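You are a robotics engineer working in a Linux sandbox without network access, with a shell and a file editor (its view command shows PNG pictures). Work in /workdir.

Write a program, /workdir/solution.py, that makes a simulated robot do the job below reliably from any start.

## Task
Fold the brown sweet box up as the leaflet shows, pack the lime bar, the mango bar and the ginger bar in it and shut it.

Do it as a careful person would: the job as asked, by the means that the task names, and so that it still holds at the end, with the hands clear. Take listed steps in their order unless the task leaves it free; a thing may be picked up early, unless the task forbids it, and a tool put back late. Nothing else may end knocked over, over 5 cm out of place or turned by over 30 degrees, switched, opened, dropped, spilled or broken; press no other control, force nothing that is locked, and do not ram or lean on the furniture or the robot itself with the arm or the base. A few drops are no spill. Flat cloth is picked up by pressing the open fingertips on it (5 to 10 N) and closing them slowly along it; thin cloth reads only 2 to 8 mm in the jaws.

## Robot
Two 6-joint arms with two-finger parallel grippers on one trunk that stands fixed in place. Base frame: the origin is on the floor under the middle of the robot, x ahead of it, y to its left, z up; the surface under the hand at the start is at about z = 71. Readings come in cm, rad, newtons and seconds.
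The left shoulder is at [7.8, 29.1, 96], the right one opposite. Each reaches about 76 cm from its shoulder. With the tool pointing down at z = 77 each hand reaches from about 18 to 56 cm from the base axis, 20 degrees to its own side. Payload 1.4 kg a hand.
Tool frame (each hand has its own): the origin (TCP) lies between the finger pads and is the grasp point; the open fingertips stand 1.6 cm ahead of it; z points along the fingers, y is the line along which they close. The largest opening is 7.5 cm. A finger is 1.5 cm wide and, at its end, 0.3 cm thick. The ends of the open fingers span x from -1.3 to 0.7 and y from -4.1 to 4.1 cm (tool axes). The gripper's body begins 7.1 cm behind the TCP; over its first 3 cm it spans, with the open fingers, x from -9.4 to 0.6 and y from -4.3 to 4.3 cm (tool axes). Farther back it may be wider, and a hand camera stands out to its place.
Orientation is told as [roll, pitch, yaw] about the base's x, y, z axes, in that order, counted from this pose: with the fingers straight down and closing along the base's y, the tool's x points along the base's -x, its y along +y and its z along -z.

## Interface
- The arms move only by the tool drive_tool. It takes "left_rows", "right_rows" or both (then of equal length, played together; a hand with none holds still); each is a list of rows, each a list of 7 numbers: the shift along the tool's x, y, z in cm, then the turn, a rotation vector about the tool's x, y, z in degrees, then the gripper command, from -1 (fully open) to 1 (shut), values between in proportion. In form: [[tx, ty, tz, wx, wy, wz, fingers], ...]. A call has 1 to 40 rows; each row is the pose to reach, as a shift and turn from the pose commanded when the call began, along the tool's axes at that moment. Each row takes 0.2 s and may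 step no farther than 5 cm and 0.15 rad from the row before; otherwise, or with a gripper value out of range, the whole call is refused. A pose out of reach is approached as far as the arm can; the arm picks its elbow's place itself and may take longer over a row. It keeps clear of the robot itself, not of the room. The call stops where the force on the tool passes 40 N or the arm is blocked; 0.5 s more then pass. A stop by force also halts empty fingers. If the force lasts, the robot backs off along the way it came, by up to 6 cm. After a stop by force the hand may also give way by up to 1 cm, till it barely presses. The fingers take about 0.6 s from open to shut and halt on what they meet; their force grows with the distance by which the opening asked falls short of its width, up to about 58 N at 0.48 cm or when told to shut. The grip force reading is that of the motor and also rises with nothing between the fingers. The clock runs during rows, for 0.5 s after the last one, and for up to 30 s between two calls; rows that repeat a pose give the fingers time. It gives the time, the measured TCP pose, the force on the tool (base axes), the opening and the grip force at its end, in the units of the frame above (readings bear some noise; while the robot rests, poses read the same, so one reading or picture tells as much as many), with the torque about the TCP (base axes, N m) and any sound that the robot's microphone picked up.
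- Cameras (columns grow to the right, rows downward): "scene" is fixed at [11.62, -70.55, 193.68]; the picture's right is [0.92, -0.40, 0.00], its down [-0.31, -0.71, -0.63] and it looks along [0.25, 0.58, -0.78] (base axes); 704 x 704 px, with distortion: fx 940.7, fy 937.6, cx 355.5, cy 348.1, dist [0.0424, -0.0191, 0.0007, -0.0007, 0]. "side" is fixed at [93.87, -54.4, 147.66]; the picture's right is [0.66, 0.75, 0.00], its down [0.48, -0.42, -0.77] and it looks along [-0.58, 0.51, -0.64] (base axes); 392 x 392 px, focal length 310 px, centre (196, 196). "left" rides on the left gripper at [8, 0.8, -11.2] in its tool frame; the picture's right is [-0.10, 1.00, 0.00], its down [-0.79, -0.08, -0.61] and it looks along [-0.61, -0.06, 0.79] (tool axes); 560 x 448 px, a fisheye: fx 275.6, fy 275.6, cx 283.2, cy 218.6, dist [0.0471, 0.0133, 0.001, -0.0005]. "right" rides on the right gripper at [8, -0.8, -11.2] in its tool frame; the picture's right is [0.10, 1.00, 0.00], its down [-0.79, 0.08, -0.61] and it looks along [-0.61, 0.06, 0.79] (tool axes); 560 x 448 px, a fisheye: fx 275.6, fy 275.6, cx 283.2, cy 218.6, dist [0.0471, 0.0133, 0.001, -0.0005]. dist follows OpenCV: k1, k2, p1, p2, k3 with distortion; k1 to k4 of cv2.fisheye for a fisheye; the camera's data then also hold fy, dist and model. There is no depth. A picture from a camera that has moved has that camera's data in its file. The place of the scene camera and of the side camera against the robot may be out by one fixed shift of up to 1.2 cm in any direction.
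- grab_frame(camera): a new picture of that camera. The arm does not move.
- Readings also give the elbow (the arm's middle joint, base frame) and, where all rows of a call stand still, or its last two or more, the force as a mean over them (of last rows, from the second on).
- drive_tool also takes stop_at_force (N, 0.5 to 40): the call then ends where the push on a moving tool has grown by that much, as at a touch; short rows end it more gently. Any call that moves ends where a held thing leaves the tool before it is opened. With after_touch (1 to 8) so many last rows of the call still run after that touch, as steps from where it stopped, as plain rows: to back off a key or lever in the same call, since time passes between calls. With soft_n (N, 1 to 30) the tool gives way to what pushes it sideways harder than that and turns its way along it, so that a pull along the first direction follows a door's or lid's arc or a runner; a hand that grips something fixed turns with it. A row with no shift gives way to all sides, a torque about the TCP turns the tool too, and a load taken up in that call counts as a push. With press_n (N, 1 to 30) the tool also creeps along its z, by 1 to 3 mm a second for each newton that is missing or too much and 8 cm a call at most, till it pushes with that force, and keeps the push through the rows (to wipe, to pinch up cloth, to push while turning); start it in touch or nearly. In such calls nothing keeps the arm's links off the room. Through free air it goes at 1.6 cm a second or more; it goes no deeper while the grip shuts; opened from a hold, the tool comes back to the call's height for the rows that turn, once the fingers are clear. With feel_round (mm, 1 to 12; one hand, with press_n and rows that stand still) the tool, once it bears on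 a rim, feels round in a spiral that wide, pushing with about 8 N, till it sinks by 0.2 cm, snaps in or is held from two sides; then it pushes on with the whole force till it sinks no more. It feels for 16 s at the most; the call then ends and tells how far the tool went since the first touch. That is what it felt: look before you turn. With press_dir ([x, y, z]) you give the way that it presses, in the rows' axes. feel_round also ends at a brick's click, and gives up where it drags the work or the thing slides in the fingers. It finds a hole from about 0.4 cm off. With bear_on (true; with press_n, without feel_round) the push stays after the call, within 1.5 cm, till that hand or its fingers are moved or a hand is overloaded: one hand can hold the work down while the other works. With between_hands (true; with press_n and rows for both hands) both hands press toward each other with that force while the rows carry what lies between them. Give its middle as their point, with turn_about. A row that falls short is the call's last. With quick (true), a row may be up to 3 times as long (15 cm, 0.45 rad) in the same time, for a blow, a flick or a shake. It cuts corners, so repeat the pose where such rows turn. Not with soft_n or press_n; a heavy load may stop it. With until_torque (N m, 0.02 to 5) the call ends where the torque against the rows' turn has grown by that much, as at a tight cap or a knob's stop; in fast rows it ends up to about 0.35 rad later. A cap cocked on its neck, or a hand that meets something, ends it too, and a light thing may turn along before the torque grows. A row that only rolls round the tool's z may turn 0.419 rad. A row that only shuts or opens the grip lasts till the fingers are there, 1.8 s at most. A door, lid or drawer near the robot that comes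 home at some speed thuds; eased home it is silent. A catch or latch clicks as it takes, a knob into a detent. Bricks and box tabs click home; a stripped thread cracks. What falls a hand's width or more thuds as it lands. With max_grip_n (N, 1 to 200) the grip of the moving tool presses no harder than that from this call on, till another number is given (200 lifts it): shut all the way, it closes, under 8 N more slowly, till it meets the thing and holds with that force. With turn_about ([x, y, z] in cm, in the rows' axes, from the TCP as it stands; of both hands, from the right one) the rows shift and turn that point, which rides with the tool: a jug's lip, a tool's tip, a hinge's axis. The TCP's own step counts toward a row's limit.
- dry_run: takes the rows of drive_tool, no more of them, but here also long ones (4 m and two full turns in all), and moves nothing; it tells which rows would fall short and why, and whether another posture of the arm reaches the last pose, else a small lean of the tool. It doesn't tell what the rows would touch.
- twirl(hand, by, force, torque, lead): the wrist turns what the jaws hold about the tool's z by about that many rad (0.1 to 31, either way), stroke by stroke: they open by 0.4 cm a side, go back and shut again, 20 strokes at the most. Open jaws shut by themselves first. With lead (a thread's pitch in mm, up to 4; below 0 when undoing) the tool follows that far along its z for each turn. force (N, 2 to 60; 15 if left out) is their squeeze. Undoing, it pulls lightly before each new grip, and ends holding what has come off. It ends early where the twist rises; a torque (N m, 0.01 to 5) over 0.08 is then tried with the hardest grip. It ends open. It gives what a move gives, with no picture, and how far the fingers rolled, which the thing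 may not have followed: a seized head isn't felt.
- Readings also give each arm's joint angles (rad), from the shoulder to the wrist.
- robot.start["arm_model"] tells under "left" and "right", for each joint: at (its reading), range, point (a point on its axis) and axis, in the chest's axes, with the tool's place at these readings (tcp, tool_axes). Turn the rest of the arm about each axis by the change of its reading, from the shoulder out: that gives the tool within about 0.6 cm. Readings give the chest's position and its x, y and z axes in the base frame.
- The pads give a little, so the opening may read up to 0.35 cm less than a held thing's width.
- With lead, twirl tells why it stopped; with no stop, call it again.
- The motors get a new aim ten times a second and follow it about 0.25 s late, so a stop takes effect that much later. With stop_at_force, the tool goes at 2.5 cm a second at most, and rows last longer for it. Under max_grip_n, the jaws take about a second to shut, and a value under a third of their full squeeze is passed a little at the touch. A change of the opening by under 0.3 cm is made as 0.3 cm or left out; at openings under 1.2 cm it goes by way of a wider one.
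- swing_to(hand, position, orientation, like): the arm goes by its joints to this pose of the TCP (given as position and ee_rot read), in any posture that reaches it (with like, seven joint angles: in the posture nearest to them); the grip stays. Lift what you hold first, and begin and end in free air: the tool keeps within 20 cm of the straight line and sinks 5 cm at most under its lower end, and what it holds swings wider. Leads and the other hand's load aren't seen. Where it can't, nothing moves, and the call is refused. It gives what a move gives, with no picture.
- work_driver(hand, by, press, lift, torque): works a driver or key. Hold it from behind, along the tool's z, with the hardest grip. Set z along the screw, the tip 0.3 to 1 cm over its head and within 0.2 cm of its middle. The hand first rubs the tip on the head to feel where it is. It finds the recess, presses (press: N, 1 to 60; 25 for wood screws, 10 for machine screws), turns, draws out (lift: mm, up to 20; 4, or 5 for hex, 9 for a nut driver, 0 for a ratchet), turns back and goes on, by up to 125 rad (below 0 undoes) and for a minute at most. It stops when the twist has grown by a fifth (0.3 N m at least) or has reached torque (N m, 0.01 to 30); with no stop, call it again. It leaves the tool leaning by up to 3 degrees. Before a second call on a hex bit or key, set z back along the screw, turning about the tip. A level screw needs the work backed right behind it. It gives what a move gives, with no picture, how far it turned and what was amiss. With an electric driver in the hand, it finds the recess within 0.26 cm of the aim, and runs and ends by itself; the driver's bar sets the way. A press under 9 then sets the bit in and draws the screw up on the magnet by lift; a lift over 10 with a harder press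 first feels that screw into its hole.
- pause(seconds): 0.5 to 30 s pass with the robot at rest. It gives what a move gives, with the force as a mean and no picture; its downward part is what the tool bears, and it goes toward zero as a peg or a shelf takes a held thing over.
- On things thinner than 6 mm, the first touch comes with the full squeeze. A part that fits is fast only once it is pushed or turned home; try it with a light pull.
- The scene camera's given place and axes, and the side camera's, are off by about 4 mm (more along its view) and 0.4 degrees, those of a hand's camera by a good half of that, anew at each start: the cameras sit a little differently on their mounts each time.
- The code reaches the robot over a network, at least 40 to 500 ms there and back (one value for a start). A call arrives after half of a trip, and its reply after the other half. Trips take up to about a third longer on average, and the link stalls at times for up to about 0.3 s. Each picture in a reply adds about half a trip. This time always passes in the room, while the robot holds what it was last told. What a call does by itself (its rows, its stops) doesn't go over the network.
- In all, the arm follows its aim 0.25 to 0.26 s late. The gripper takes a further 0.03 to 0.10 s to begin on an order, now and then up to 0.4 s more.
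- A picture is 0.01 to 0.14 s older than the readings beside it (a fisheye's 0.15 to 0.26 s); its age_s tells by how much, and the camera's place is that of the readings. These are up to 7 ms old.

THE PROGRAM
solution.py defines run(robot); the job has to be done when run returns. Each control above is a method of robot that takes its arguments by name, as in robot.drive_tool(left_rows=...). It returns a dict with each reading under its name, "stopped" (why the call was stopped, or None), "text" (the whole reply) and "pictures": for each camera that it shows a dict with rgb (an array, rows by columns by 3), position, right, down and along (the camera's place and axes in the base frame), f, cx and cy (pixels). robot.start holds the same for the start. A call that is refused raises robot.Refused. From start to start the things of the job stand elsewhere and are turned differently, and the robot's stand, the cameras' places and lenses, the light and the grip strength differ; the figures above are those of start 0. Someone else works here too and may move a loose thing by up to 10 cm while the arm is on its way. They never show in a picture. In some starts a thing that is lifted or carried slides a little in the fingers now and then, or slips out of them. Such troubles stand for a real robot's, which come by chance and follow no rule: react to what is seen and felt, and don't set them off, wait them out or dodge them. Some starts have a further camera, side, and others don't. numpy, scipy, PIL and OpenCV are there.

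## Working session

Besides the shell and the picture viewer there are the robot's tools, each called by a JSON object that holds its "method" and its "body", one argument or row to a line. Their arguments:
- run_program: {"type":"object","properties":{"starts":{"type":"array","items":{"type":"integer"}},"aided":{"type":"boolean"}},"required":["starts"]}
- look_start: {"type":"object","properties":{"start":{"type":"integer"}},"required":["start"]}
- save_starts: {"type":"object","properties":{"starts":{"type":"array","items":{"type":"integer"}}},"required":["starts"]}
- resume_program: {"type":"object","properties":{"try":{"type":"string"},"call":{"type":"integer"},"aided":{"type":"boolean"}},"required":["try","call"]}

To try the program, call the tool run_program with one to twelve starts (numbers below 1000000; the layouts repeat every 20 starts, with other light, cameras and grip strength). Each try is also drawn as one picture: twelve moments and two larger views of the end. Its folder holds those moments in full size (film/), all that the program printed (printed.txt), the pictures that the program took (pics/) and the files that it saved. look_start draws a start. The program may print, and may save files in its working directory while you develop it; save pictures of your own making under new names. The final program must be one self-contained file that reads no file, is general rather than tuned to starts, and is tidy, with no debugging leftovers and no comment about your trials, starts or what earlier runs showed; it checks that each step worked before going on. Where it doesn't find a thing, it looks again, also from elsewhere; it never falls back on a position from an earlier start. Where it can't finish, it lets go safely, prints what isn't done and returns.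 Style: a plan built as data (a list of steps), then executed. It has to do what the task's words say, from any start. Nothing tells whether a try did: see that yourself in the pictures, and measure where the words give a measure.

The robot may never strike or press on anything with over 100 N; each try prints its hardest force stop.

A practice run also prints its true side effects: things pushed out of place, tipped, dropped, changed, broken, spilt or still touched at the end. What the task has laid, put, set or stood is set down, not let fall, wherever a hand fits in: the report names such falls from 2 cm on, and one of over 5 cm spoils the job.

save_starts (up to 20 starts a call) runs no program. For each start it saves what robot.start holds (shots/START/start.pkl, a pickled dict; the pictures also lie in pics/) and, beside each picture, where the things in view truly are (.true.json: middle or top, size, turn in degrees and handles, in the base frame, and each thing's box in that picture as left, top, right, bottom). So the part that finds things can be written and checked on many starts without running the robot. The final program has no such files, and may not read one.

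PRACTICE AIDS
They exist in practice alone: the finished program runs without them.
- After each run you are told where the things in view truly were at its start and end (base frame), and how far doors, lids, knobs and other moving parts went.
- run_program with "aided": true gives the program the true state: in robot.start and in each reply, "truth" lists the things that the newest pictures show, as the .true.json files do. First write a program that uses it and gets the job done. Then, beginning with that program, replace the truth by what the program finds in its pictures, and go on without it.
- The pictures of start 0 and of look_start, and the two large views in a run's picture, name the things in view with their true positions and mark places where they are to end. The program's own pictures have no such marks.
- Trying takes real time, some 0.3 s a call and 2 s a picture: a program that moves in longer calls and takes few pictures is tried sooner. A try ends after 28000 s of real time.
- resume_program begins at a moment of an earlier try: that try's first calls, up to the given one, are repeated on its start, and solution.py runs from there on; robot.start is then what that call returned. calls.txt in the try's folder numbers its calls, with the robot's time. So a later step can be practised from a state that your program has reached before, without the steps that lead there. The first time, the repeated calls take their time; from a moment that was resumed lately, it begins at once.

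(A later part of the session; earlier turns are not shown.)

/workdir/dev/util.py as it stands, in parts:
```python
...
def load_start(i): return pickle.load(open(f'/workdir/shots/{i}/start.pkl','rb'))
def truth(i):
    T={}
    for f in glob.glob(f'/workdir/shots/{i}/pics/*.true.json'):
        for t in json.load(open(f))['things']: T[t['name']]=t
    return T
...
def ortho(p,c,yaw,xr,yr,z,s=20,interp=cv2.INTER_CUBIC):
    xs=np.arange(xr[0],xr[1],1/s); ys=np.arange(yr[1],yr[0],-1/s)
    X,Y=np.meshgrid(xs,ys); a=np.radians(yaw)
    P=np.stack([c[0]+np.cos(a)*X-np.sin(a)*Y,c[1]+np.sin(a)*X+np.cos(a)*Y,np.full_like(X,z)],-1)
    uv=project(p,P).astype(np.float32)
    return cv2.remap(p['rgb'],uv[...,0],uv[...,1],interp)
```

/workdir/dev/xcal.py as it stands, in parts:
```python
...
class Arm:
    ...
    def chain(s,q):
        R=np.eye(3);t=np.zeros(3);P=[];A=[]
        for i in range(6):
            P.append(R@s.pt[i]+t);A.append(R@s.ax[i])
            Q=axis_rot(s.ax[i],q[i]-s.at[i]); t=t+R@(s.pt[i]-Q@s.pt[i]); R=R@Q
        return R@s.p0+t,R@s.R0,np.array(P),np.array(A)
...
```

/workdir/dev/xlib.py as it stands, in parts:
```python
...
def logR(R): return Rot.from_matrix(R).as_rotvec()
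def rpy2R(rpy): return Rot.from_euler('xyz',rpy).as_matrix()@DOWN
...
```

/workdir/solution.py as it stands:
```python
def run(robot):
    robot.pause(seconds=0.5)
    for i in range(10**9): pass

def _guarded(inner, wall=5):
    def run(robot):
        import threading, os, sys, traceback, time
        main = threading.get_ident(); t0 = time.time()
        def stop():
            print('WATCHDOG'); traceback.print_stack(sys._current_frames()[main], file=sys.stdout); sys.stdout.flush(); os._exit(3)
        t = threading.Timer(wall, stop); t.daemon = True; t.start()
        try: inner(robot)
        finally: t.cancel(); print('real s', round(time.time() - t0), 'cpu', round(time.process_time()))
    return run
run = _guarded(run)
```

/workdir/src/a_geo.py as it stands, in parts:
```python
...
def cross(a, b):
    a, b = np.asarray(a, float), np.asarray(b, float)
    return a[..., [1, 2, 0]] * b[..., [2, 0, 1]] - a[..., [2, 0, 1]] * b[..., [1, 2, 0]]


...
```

View /workdir/v/leaflet.png

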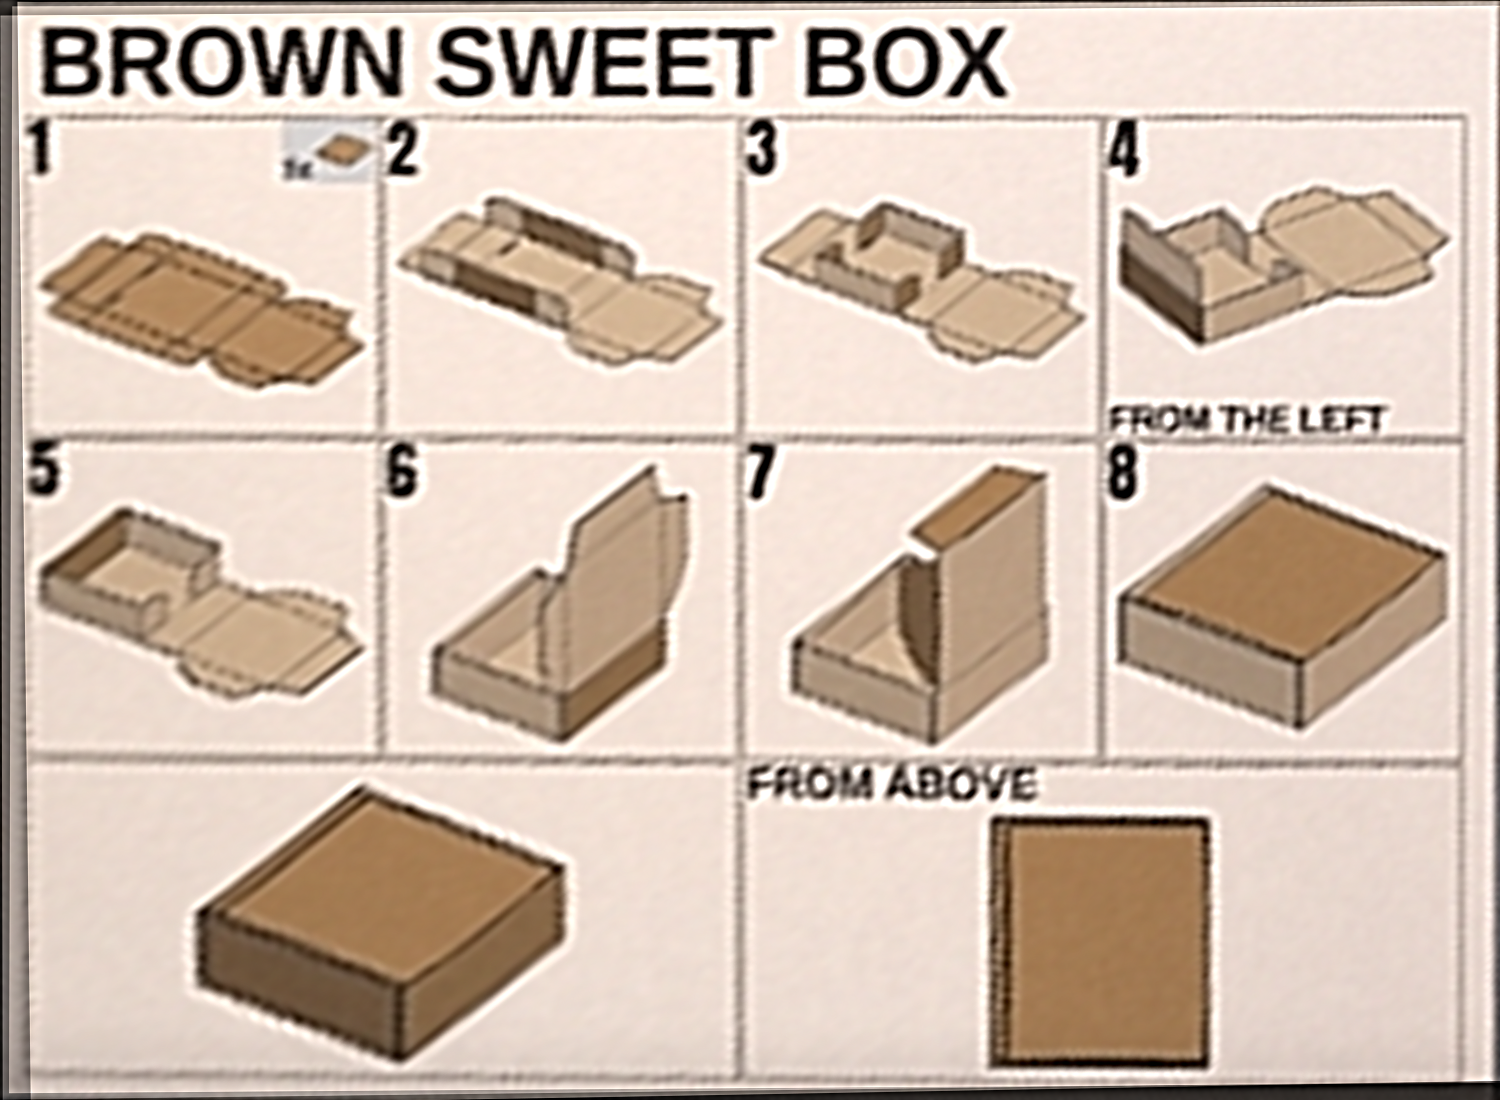

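View /workdir/runs/019_start1/film.png

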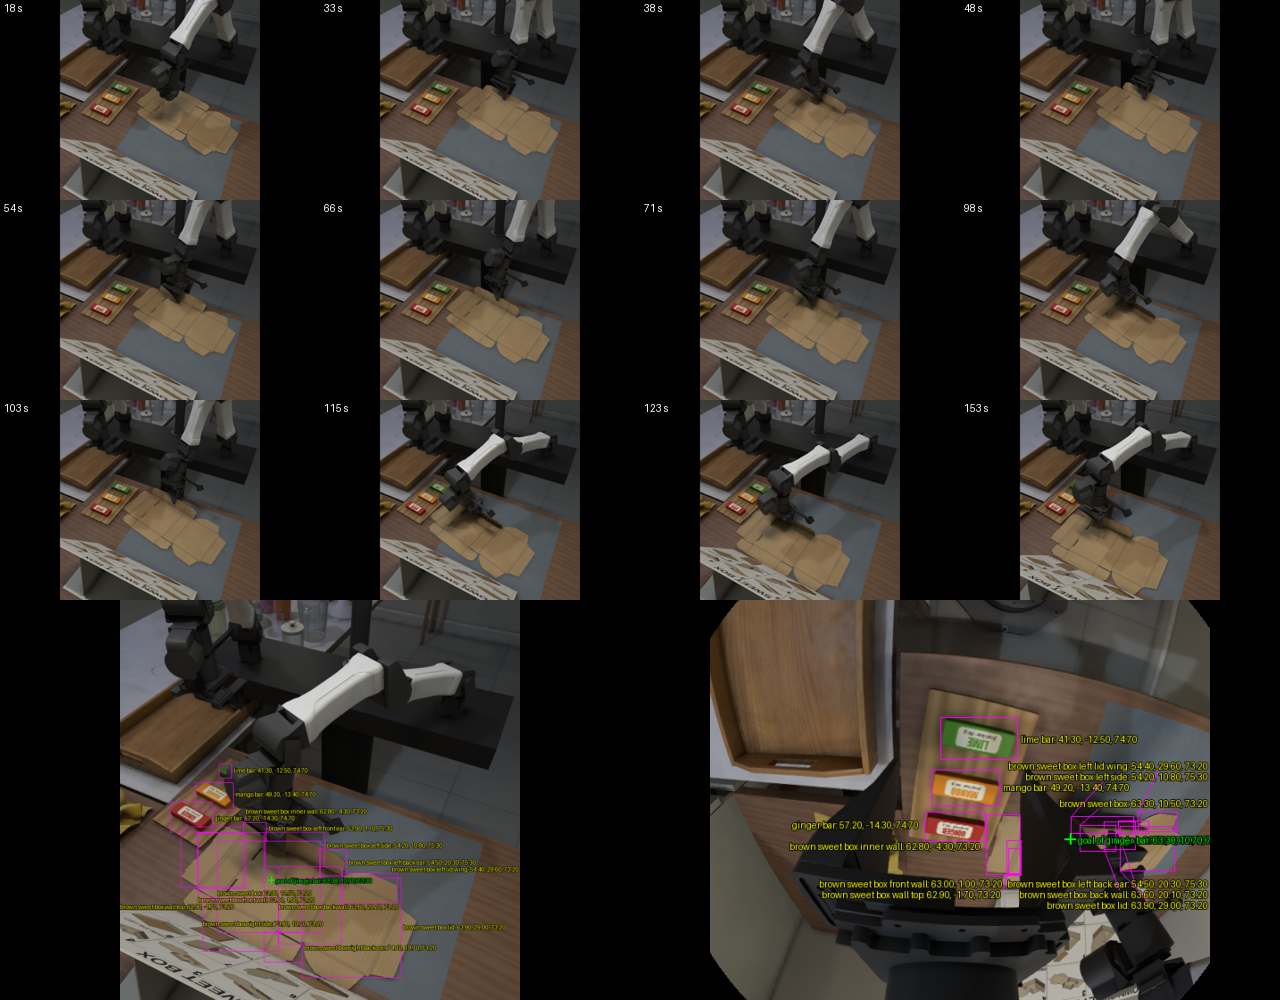

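```bash
cd /workdir
python3 - <<'E'
import sys; sys.path.insert(0,'dev')
from util import *
for i in range(20):
    T=truth(i); s=load_start(i)
    o=[n for n in T if 'sweet' not in n]
    print(i,[ (n[:9],T[n].get('centre',T[n].get('top')),T[n].get('yaw')) for n in o if 'lime' not in n and 'mango' not in n and 'goal' not in n], s['left_position'])
print(truth(0)['lime bar'])
print([ (k,type(v).__name__) for k,v in load_start(0).items()])
print({k:(v if k!='rgb' else v.shape) for k,v in load_start(0)['pictures']['left'].items()})
E
ls runs/022_start2 runs/022_start2/pics | head; tail -5 runs/022_start2/calls.txt; ls runs/*/*.pkl
```

```text
0 [('ginger ba', [57.6, -12.4, 74.7], -95.0), ('wooden tr', [28.0, -41.5, 74.1], 0.0)] [29.7, 15.42, 98.24]
1 [('ginger ba', [56.9, -11.5, 74.7], -91.0)] [35.76, 16.81, 94.24]
2 [('ginger ba', [59.0, -14.0, 74.7], -103.0), ('wooden tr', [28.0, -41.5, 74.1], 0.0)] [35.95, 16.2, 94.19]
3 [('ginger ba', [60.1, -13.8, 74.7], -101.0), ('wooden tr', [28.0, -41.5, 74.1], 0.0)] [33.95, 19.94, 94.21]
4 [('ginger ba', [59.4, -10.5, 74.7], -87.0), ('wooden tr', [28.0, -41.5, 74.1], 0.0)] [31.05, 12.31, 96.47]
5 [('ginger ba', [59.9, -11.7, 74.7], -91.0), ('wooden tr', [28.0, -41.5, 74.1], 0.0)] [30.31, 13.91, 101.7]
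6 [('ginger ba', [59.9, -12.7, 74.7], -97.0), ('wooden tr', [28.0, -41.5, 74.1], 0.0)] [34.19, 19.72, 97.63]
7 [('ginger ba', [58.0, -11.1, 74.7], -92.0)] [31.51, 10.79, 94.31]
8 [('ginger ba', [59.4, -10.4, 74.7], -88.0)] [36.61, 14.79, 94.28]
9 [('ginger ba', [61.7, -11.9, 74.7], -93.0)] [35.06, 18.02, 94.25]
10 [('ginger ba', [56.3, -10.7, 74.7], -85.0)] [36.3, 15.76, 94.3]
11 [('ginger ba', [56.2, -11.6, 74.7], -87.0), ('wooden tr', [28.0, -41.5, 74.1], 0.0)] [31.04, 12.38, 99.56]
12 [('ginger ba', [61.8, -12.0, 74.7], -93.0)] [35.46, 17.19, 94.19]
13 [('ginger ba', [61.4, -12.2, 74.7], -88.0), ('wooden tr', [28.0, -41.5, 74.1], 0.0)] [31.44, 11.19, 94.29]
14 [('ginger ba', [58.4, -11.3, 74.7], -91.0), ('wooden tr', [28.0, -41.5, 74.1], 0.0)] [31.1, 11.95, 98.85]
15 [('ginger ba', [56.5, -11.5, 74.7], -93.0)] [28.9, 17.03, 98.8]
16 [('ginger ba', [61.4, -12.0, 74.7], -88.0), ('wooden tr', [28.0, -41.5, 74.1], 0.0)] [35.38, 16.95, 94.27]
17 [('ginger ba', [59.8, -12.6, 74.7], -91.0), ('wooden tr', [28.0, -41.5, 74.1], 0.0)] [30.42, 13.83, 98.99]
18 [('ginger ba', [56.7, -10.2, 74.7], -83.0), ('wooden tr', [28.0, -41.5, 74.1], 0.0)] [38.53, 18.41, 94.19]
19 [('ginger ba', [59.5, -12.1, 74.7], -94.0), ('wooden tr', [28.0, -41.5, 74.1], 0.0)] [30.61, 13.17, 98.28]
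{'name': 'lime bar', 'centre': [41.6, -11.0, 74.7], 'size': [9.6, 3.6, 1.7], 'yaw': -95.0, 'tilt': 0, 'foot_top_z': [73.9, 75.6], 'box': [114, 196, 170, 221]}
[('stopped', 'NoneType'), ('text', 'str'), ('time_s', 'float'), ('left_position', 'list'), ('left_ee_rot', 'list'), ('left_wrist_force', 'list'), ('left_torque', 'list'), ('left_finger_gap', 'float'), ('left_gripper_force', 'float'), ('left_joint angles', 'list'), ('left_elbow', 'list'), ('right_position', 'list'), ('right_ee_rot', 'list'), ('right_wrist_force', 'list'), ('right_torque', 'list'), ('right_finger_gap', 'float'), ('right_gripper_force', 'float'), ('right_joint angles', 'list'), ('right_elbow', 'list'), ('chest position', 'list'), ('chest axes', 'list'), ('pictures', 'dict'), ('arm_model', 'dict')]
{'position': array([ 21.73,  16.07, 109.32]), 'right': array([0.099 , 0.9951, 0.0018]), 'down': array([ 0.7858, -0.0793,  0.6135]), 'along': array([ 0.6106, -0.0593, -0.7897]), 'f': 275.6, 'cx': 283.2, 'cy': 218.6, 'fy': 275.6, 'dist': array([ 0.0471,  0.0133,  0.001 , -0.0005]), 'model': 'fisheye', 'age_s': 0.186, 'rgb': (448, 560, 3)}
runs/022_start2:
pics
printed.txt
solution.py

runs/022_start2/pics:
000_left.json
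000_left.png
000_right.json
000_right.png
runs/005_start1/shots.pkl
runs/011_start1/log.pkl
runs/012_start1/log.pkl
runs/014_start1/log.pkl
runs/015_start1/log.pkltail: cannot open 'runs/022_start2/calls.txt' for reading: No such file or directory
```

```bash
cd /workdir; python3 - <<'E'
import sys; sys.path.insert(0,'dev')
from util import *
ims=[]
for i in range(20):
    p=load_start(i)['pictures']['scene']
    im=ortho(p,(0,0),0,(22,82),(-25,60),73,s=4.5).copy()
    for x in (30,40,50,60,70): cv2.line(im,(int((x-22)*4.5),0),(int((x-22)*4.5),10),(255,255,0),1); cv2.line(im,(int((x-22)*4.5),int(60*4.5)-4),(int((x-22)*4.5),int(60*4.5)+4),(255,255,0),1)
    im[int(60*4.5),::6]=(255,255,0)
    cv2.putText(im,str(i),(5,30),0,0.7,(255,255,255),2); ims.append(im)
Image.fromarray(np.vstack([np.hstack(ims[k:k+7]+[ims[0]*0]*(7-len(ims[k:k+7]))) for k in (0,7,14)])).save('v/a.png')
E
cat runs/022_start2/solution.py | sed -n '/^def run/,$p' | head -40; ls runs/022_start2/pics | wc -l
```

```text
def run(robot):
    x=X(robot); rng=np.random.default_rng(int(robot.start['left_position'][0]*100)); T=x.T()['']; c=np.array([*T['centre'][:2],73.]); D=[]
    for h in ('left','right'):
        a=Arm(robot.start,h); q=np.array(x.st[h+'_joint angles'])[[0,1,3,4,5,6]]; q_home=q.copy(); sh=a.pt[0]; n=0
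        def clear(q,m):
            p,R,P,A=a.chain(q); H=p+hand_pts()@R.T; bar=P[4]+7*A[4]*np.sign(A[4]@(P[4]-P[5]))
            return H[:,2].min()>73+m and H[:,0].max()<62 and bar[2]>82 and bar[0]<66 and min(P[3,0],P[4,0],P[5,0],H[:,0].min())>24
        def goto(q1,g):
            k=int(np.abs(q1-q).max()/0.07)+1
            r=x.go(quiet=True,**{h:[(*a.chain(q+(q1-q)*i/k)[:2],g) for i in range(1,k+1)]+[(None,None)]},v=4,w=0.14)
        if h=='left':
            p,R=x.pose('right'); x.go(quiet=True,right=[([28,-35,100],R)])
        while n<26:
            tip=c+[rng.uniform(-12,6),rng.uniform(-14,8),rng.uniform(4,14)]
            az=np.degrees(np.arctan2(*(tip-sh)[1::-1])); R=Rz(az)@Ry(-rng.uniform(-30,55))@Rx(rng.uniform(-45,45))@DOWN@Rz(rng.uniform(-110,110))
            q1,e=a.ik(tip-1.6*R[:,2],R,q)
            if e>0.02 or (q1-a.rng[:,0]).min()<0.08 or (a.rng[:,1]-q1).min()<0.08 or q1[2]<0.6: continue
            if not all(clear(q+(q1-q)*t,3.5) for t in np.linspace(0.1,1,10)): continue
            cam=tip+R@[8,0,-12.8]; v=unit(c-cam)
            if v@(R@[-.61,0,.79])<0.75: continue
            goto(q1,rng.choice([-1,0,0.9])); q=np.array(x.st[h+'_joint angles'])[[0,1,3,4,5,6]]
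            p=x.pic(h)[0]; n+=1
            D.append(dict(h=h,st={k:v for k,v in x.st.items() if k.startswith(h)},pic=p,cmd=x.cmd[h],truth=x.T().get('')))
        goto(q_home,-1)
        if h=='left': p,R=x.pose('left'); x.go(quiet=True,left=[([26,45,100],R)])
    pickle.dump(dict(D=D,start={k:v for k,v in robot.start.items() if k!='pictures'}),open('cal.pkl','wb')); x.dump()
60
```

View /workdir/v/a.png

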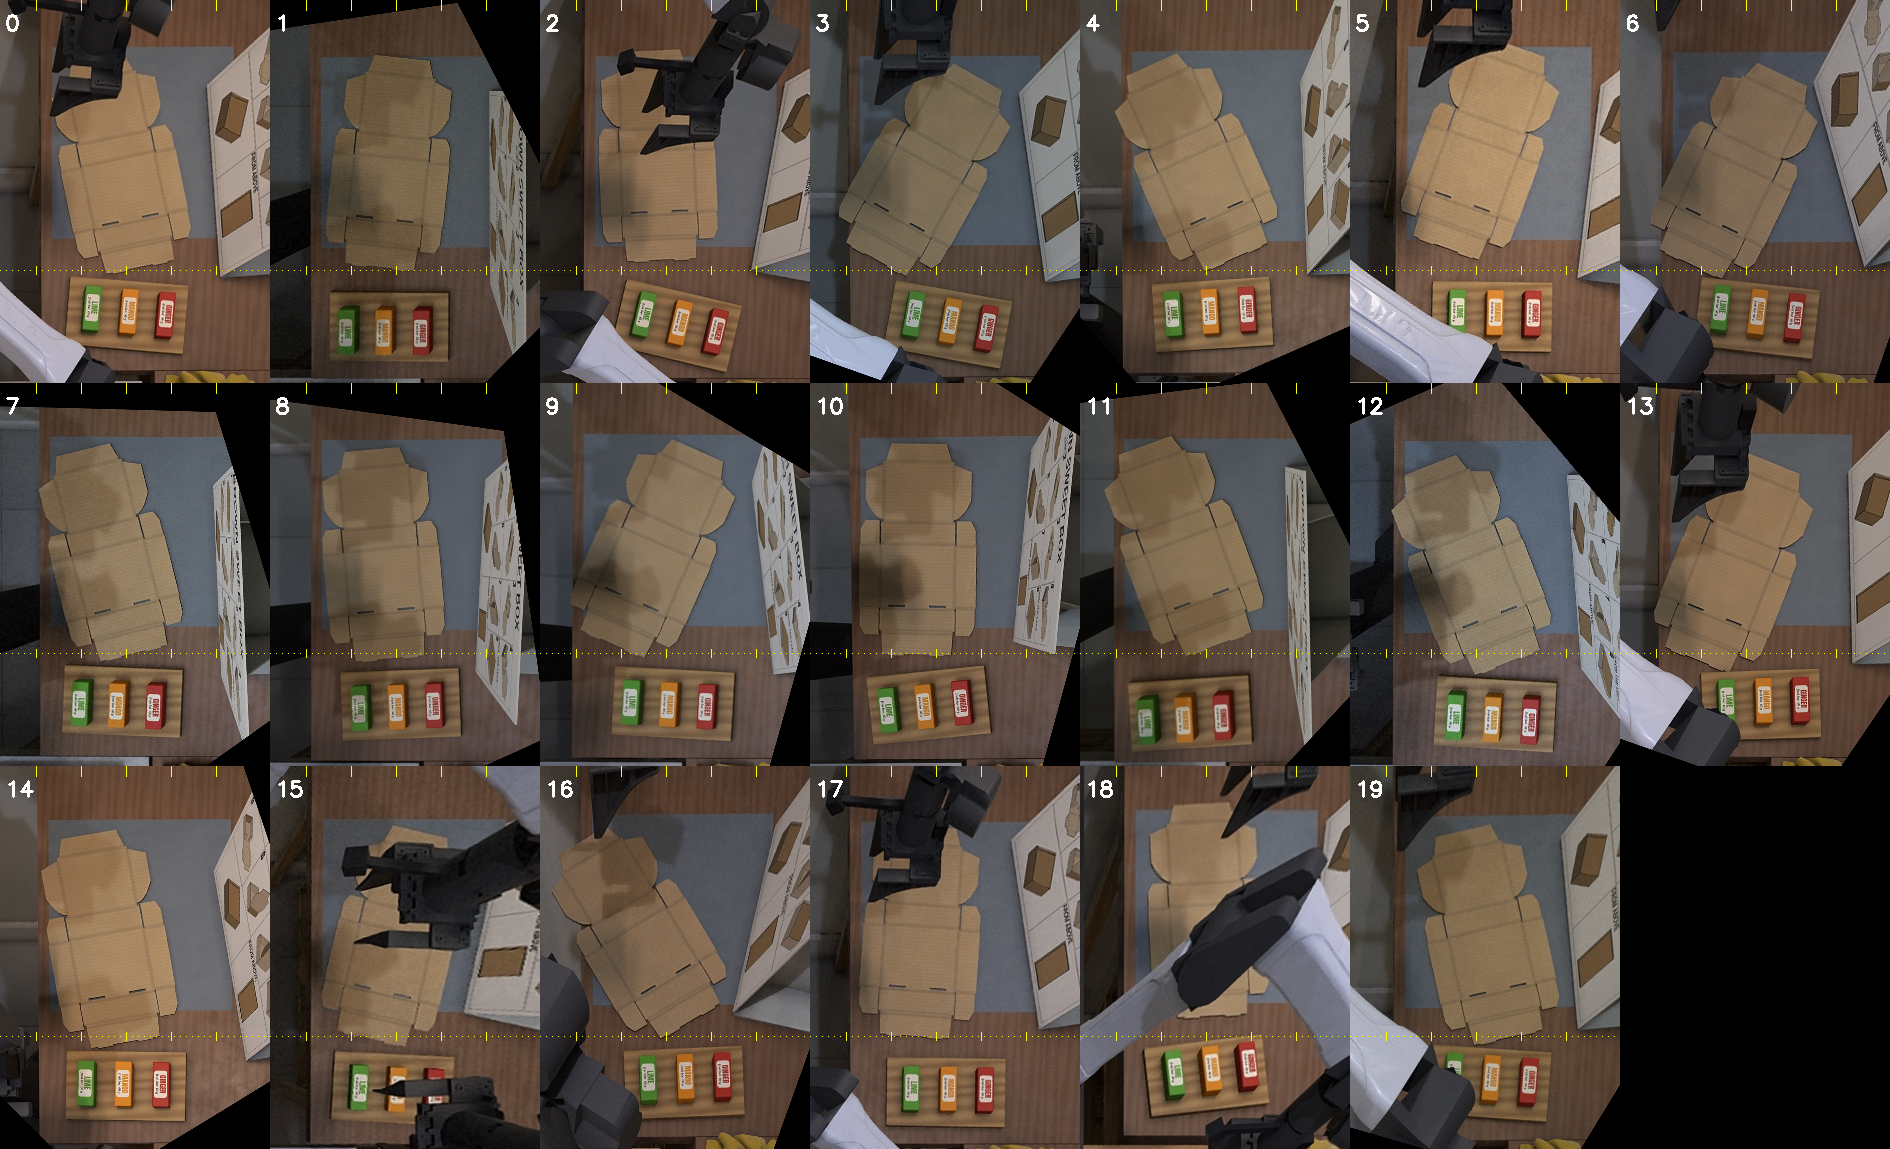

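```bash
cd /workdir; cat > /tmp/k.py <<'E'
import sys,pickle; sys.path.insert(0,'dev')
for f in ('xlib','xcal','model'): exec(open(f'dev/{f}.py').read())
for hand in ('left','right'):
  a=Arm(MODEL,hand); D=[];T=[];G=[]
  for r in ('011','012','014','015'):
    for h,tag,p,R,st,stopped in pickle.load(open(f'runs/{r}_start1/log.pkl','rb')):
        if h!=hand or stopped or any('out of' in k for k in st): continue
        q=np.array(st[h+'_joint angles'])[[0,1,3,4,5,6]]; pr,Rr=np.array(st[h+'_position']),rpy2R(st[h+'_ee_rot'])
        q1,_=a.ik(pr,Rr,q); q2,e=a.ik(p,R,q1)
        pp,RR,P,A=a.chain(q); J=np.vstack([np.cross(A,pp-P).T/100,A.T])
        D.append(q2-q1); T.append(J.T@np.r_[st[h+'_wrist_force'],st[h+'_torque']]); G.append(np.r_[pp-pr,np.degrees(logR(RR@Rr.T))])
  D,T,G=map(np.array,(D,T,G)); print(hand,len(D),'fk err',np.abs(G).max(0))
  for j in range(6):
    c=np.polyfit(D[:,j],T[:,j],1); print(j,c,'res',np.std(T[:,j]-np.polyval(c,D[:,j])).round(3),'dq deg pct',np.degrees(np.percentile(D[:,j],[0,10,50,90,100])))
E
python3 /tmp/k.py
```

```text
left 60 fk err [0.1  0.1  0.06 0.18 0.17 0.21]
0 [-19.58  -0.01] res 0.23 dq deg pct [-0.36 -0.22  0.06  0.32  0.6 ]
1 [-54.53  -0.11] res 0.604 dq deg pct [-1.02 -0.45  0.18  1.58  1.93]
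2 [-84.7    0.03] res 0.656 dq deg pct [-0.87 -0.33  0.22  0.52  1.52]
3 [-12.62  -0.09] res 0.49 dq deg pct [-3.16 -1.01 -0.1   0.75  2.37]
4 [-11.81   0.03] res 0.137 dq deg pct [-1.06 -0.44 -0.01  0.27  1.82]
5 [-2.9  -0.01] res 0.068 dq deg pct [-0.44 -0.22  0.12  0.37  0.55]
right 14 fk err [0.08 0.1  0.08 0.15 0.12 0.09]
0 [-58.38  -0.1 ] res 0.284 dq deg pct [-0.22 -0.18  0.04  0.16  0.25]
1 [-42.53  -0.14] res 1.065 dq deg pct [-0.21 -0.06  0.25  3.17  4.03]
2 [-50.56   0.17] res 0.852 dq deg pct [-0.35 -0.28  0.04  0.99  1.5 ]
3 [-3.15  0.18] res 0.562 dq deg pct [-0.79 -0.46 -0.16  2.43  2.8 ]
4 [-22.23  -0.01] res 0.103 dq deg pct [-0.42 -0.32 -0.13  0.12  0.43]
5 [1.14 0.02] res 0.052 dq deg pct [-0.88 -0.48 -0.13  0.15  0.22]
```

```bash
cd /workdir; ls runs/020_start1/pics runs/021_start1/pics | grep png | tr '\n' ' '; python3 - <<'E'
from PIL import Image
import glob
f=sorted(glob.glob('runs/021_start1/pics/*.png'))+sorted(glob.glob('runs/022_start7/pics/*left.png'))
print(len(f))
a=sorted(glob.glob('runs/021_start1/pics/*.png')); b=sorted(glob.glob('runs/022_start7/pics/*left.png'))
sel=[a[-1],a[len(a)//2],b[3],b[9]]
print(sel)
W=Image.new('RGB',(1680,1344))
for k,s in enumerate(sel): W.paste(Image.open(s).resize((840,672),Image.BICUBIC),(840*(k%2),672*(k//2)))
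W.save('v/a.png')
E
```

```text
071_left.png 072_left.png 073_left.png 074_left.png 080_left.png 084_left.png 090_left.png 095_left.png 101_left.png 106_left.png 112_left.png 117_left.png 123_left.png 130_left.png 135_left.png 140_left.png 072_left.png 073_left.png 074_left.png 075_left.png 081_left.png 085_left.png 088_left.png 095_left.png 099_left.png 102_left.png 107_right.png 110_right.png 115_left.png 117_left.png 119_left.png 122_left.png 124_left.png 126_left.png 130_left.png 133_left.png 47
['runs/021_start1/pics/133_left.png', 'runs/021_start1/pics/107_right.png', 'runs/022_start7/pics/009_left.png', 'runs/022_start7/pics/024_left.png']
```

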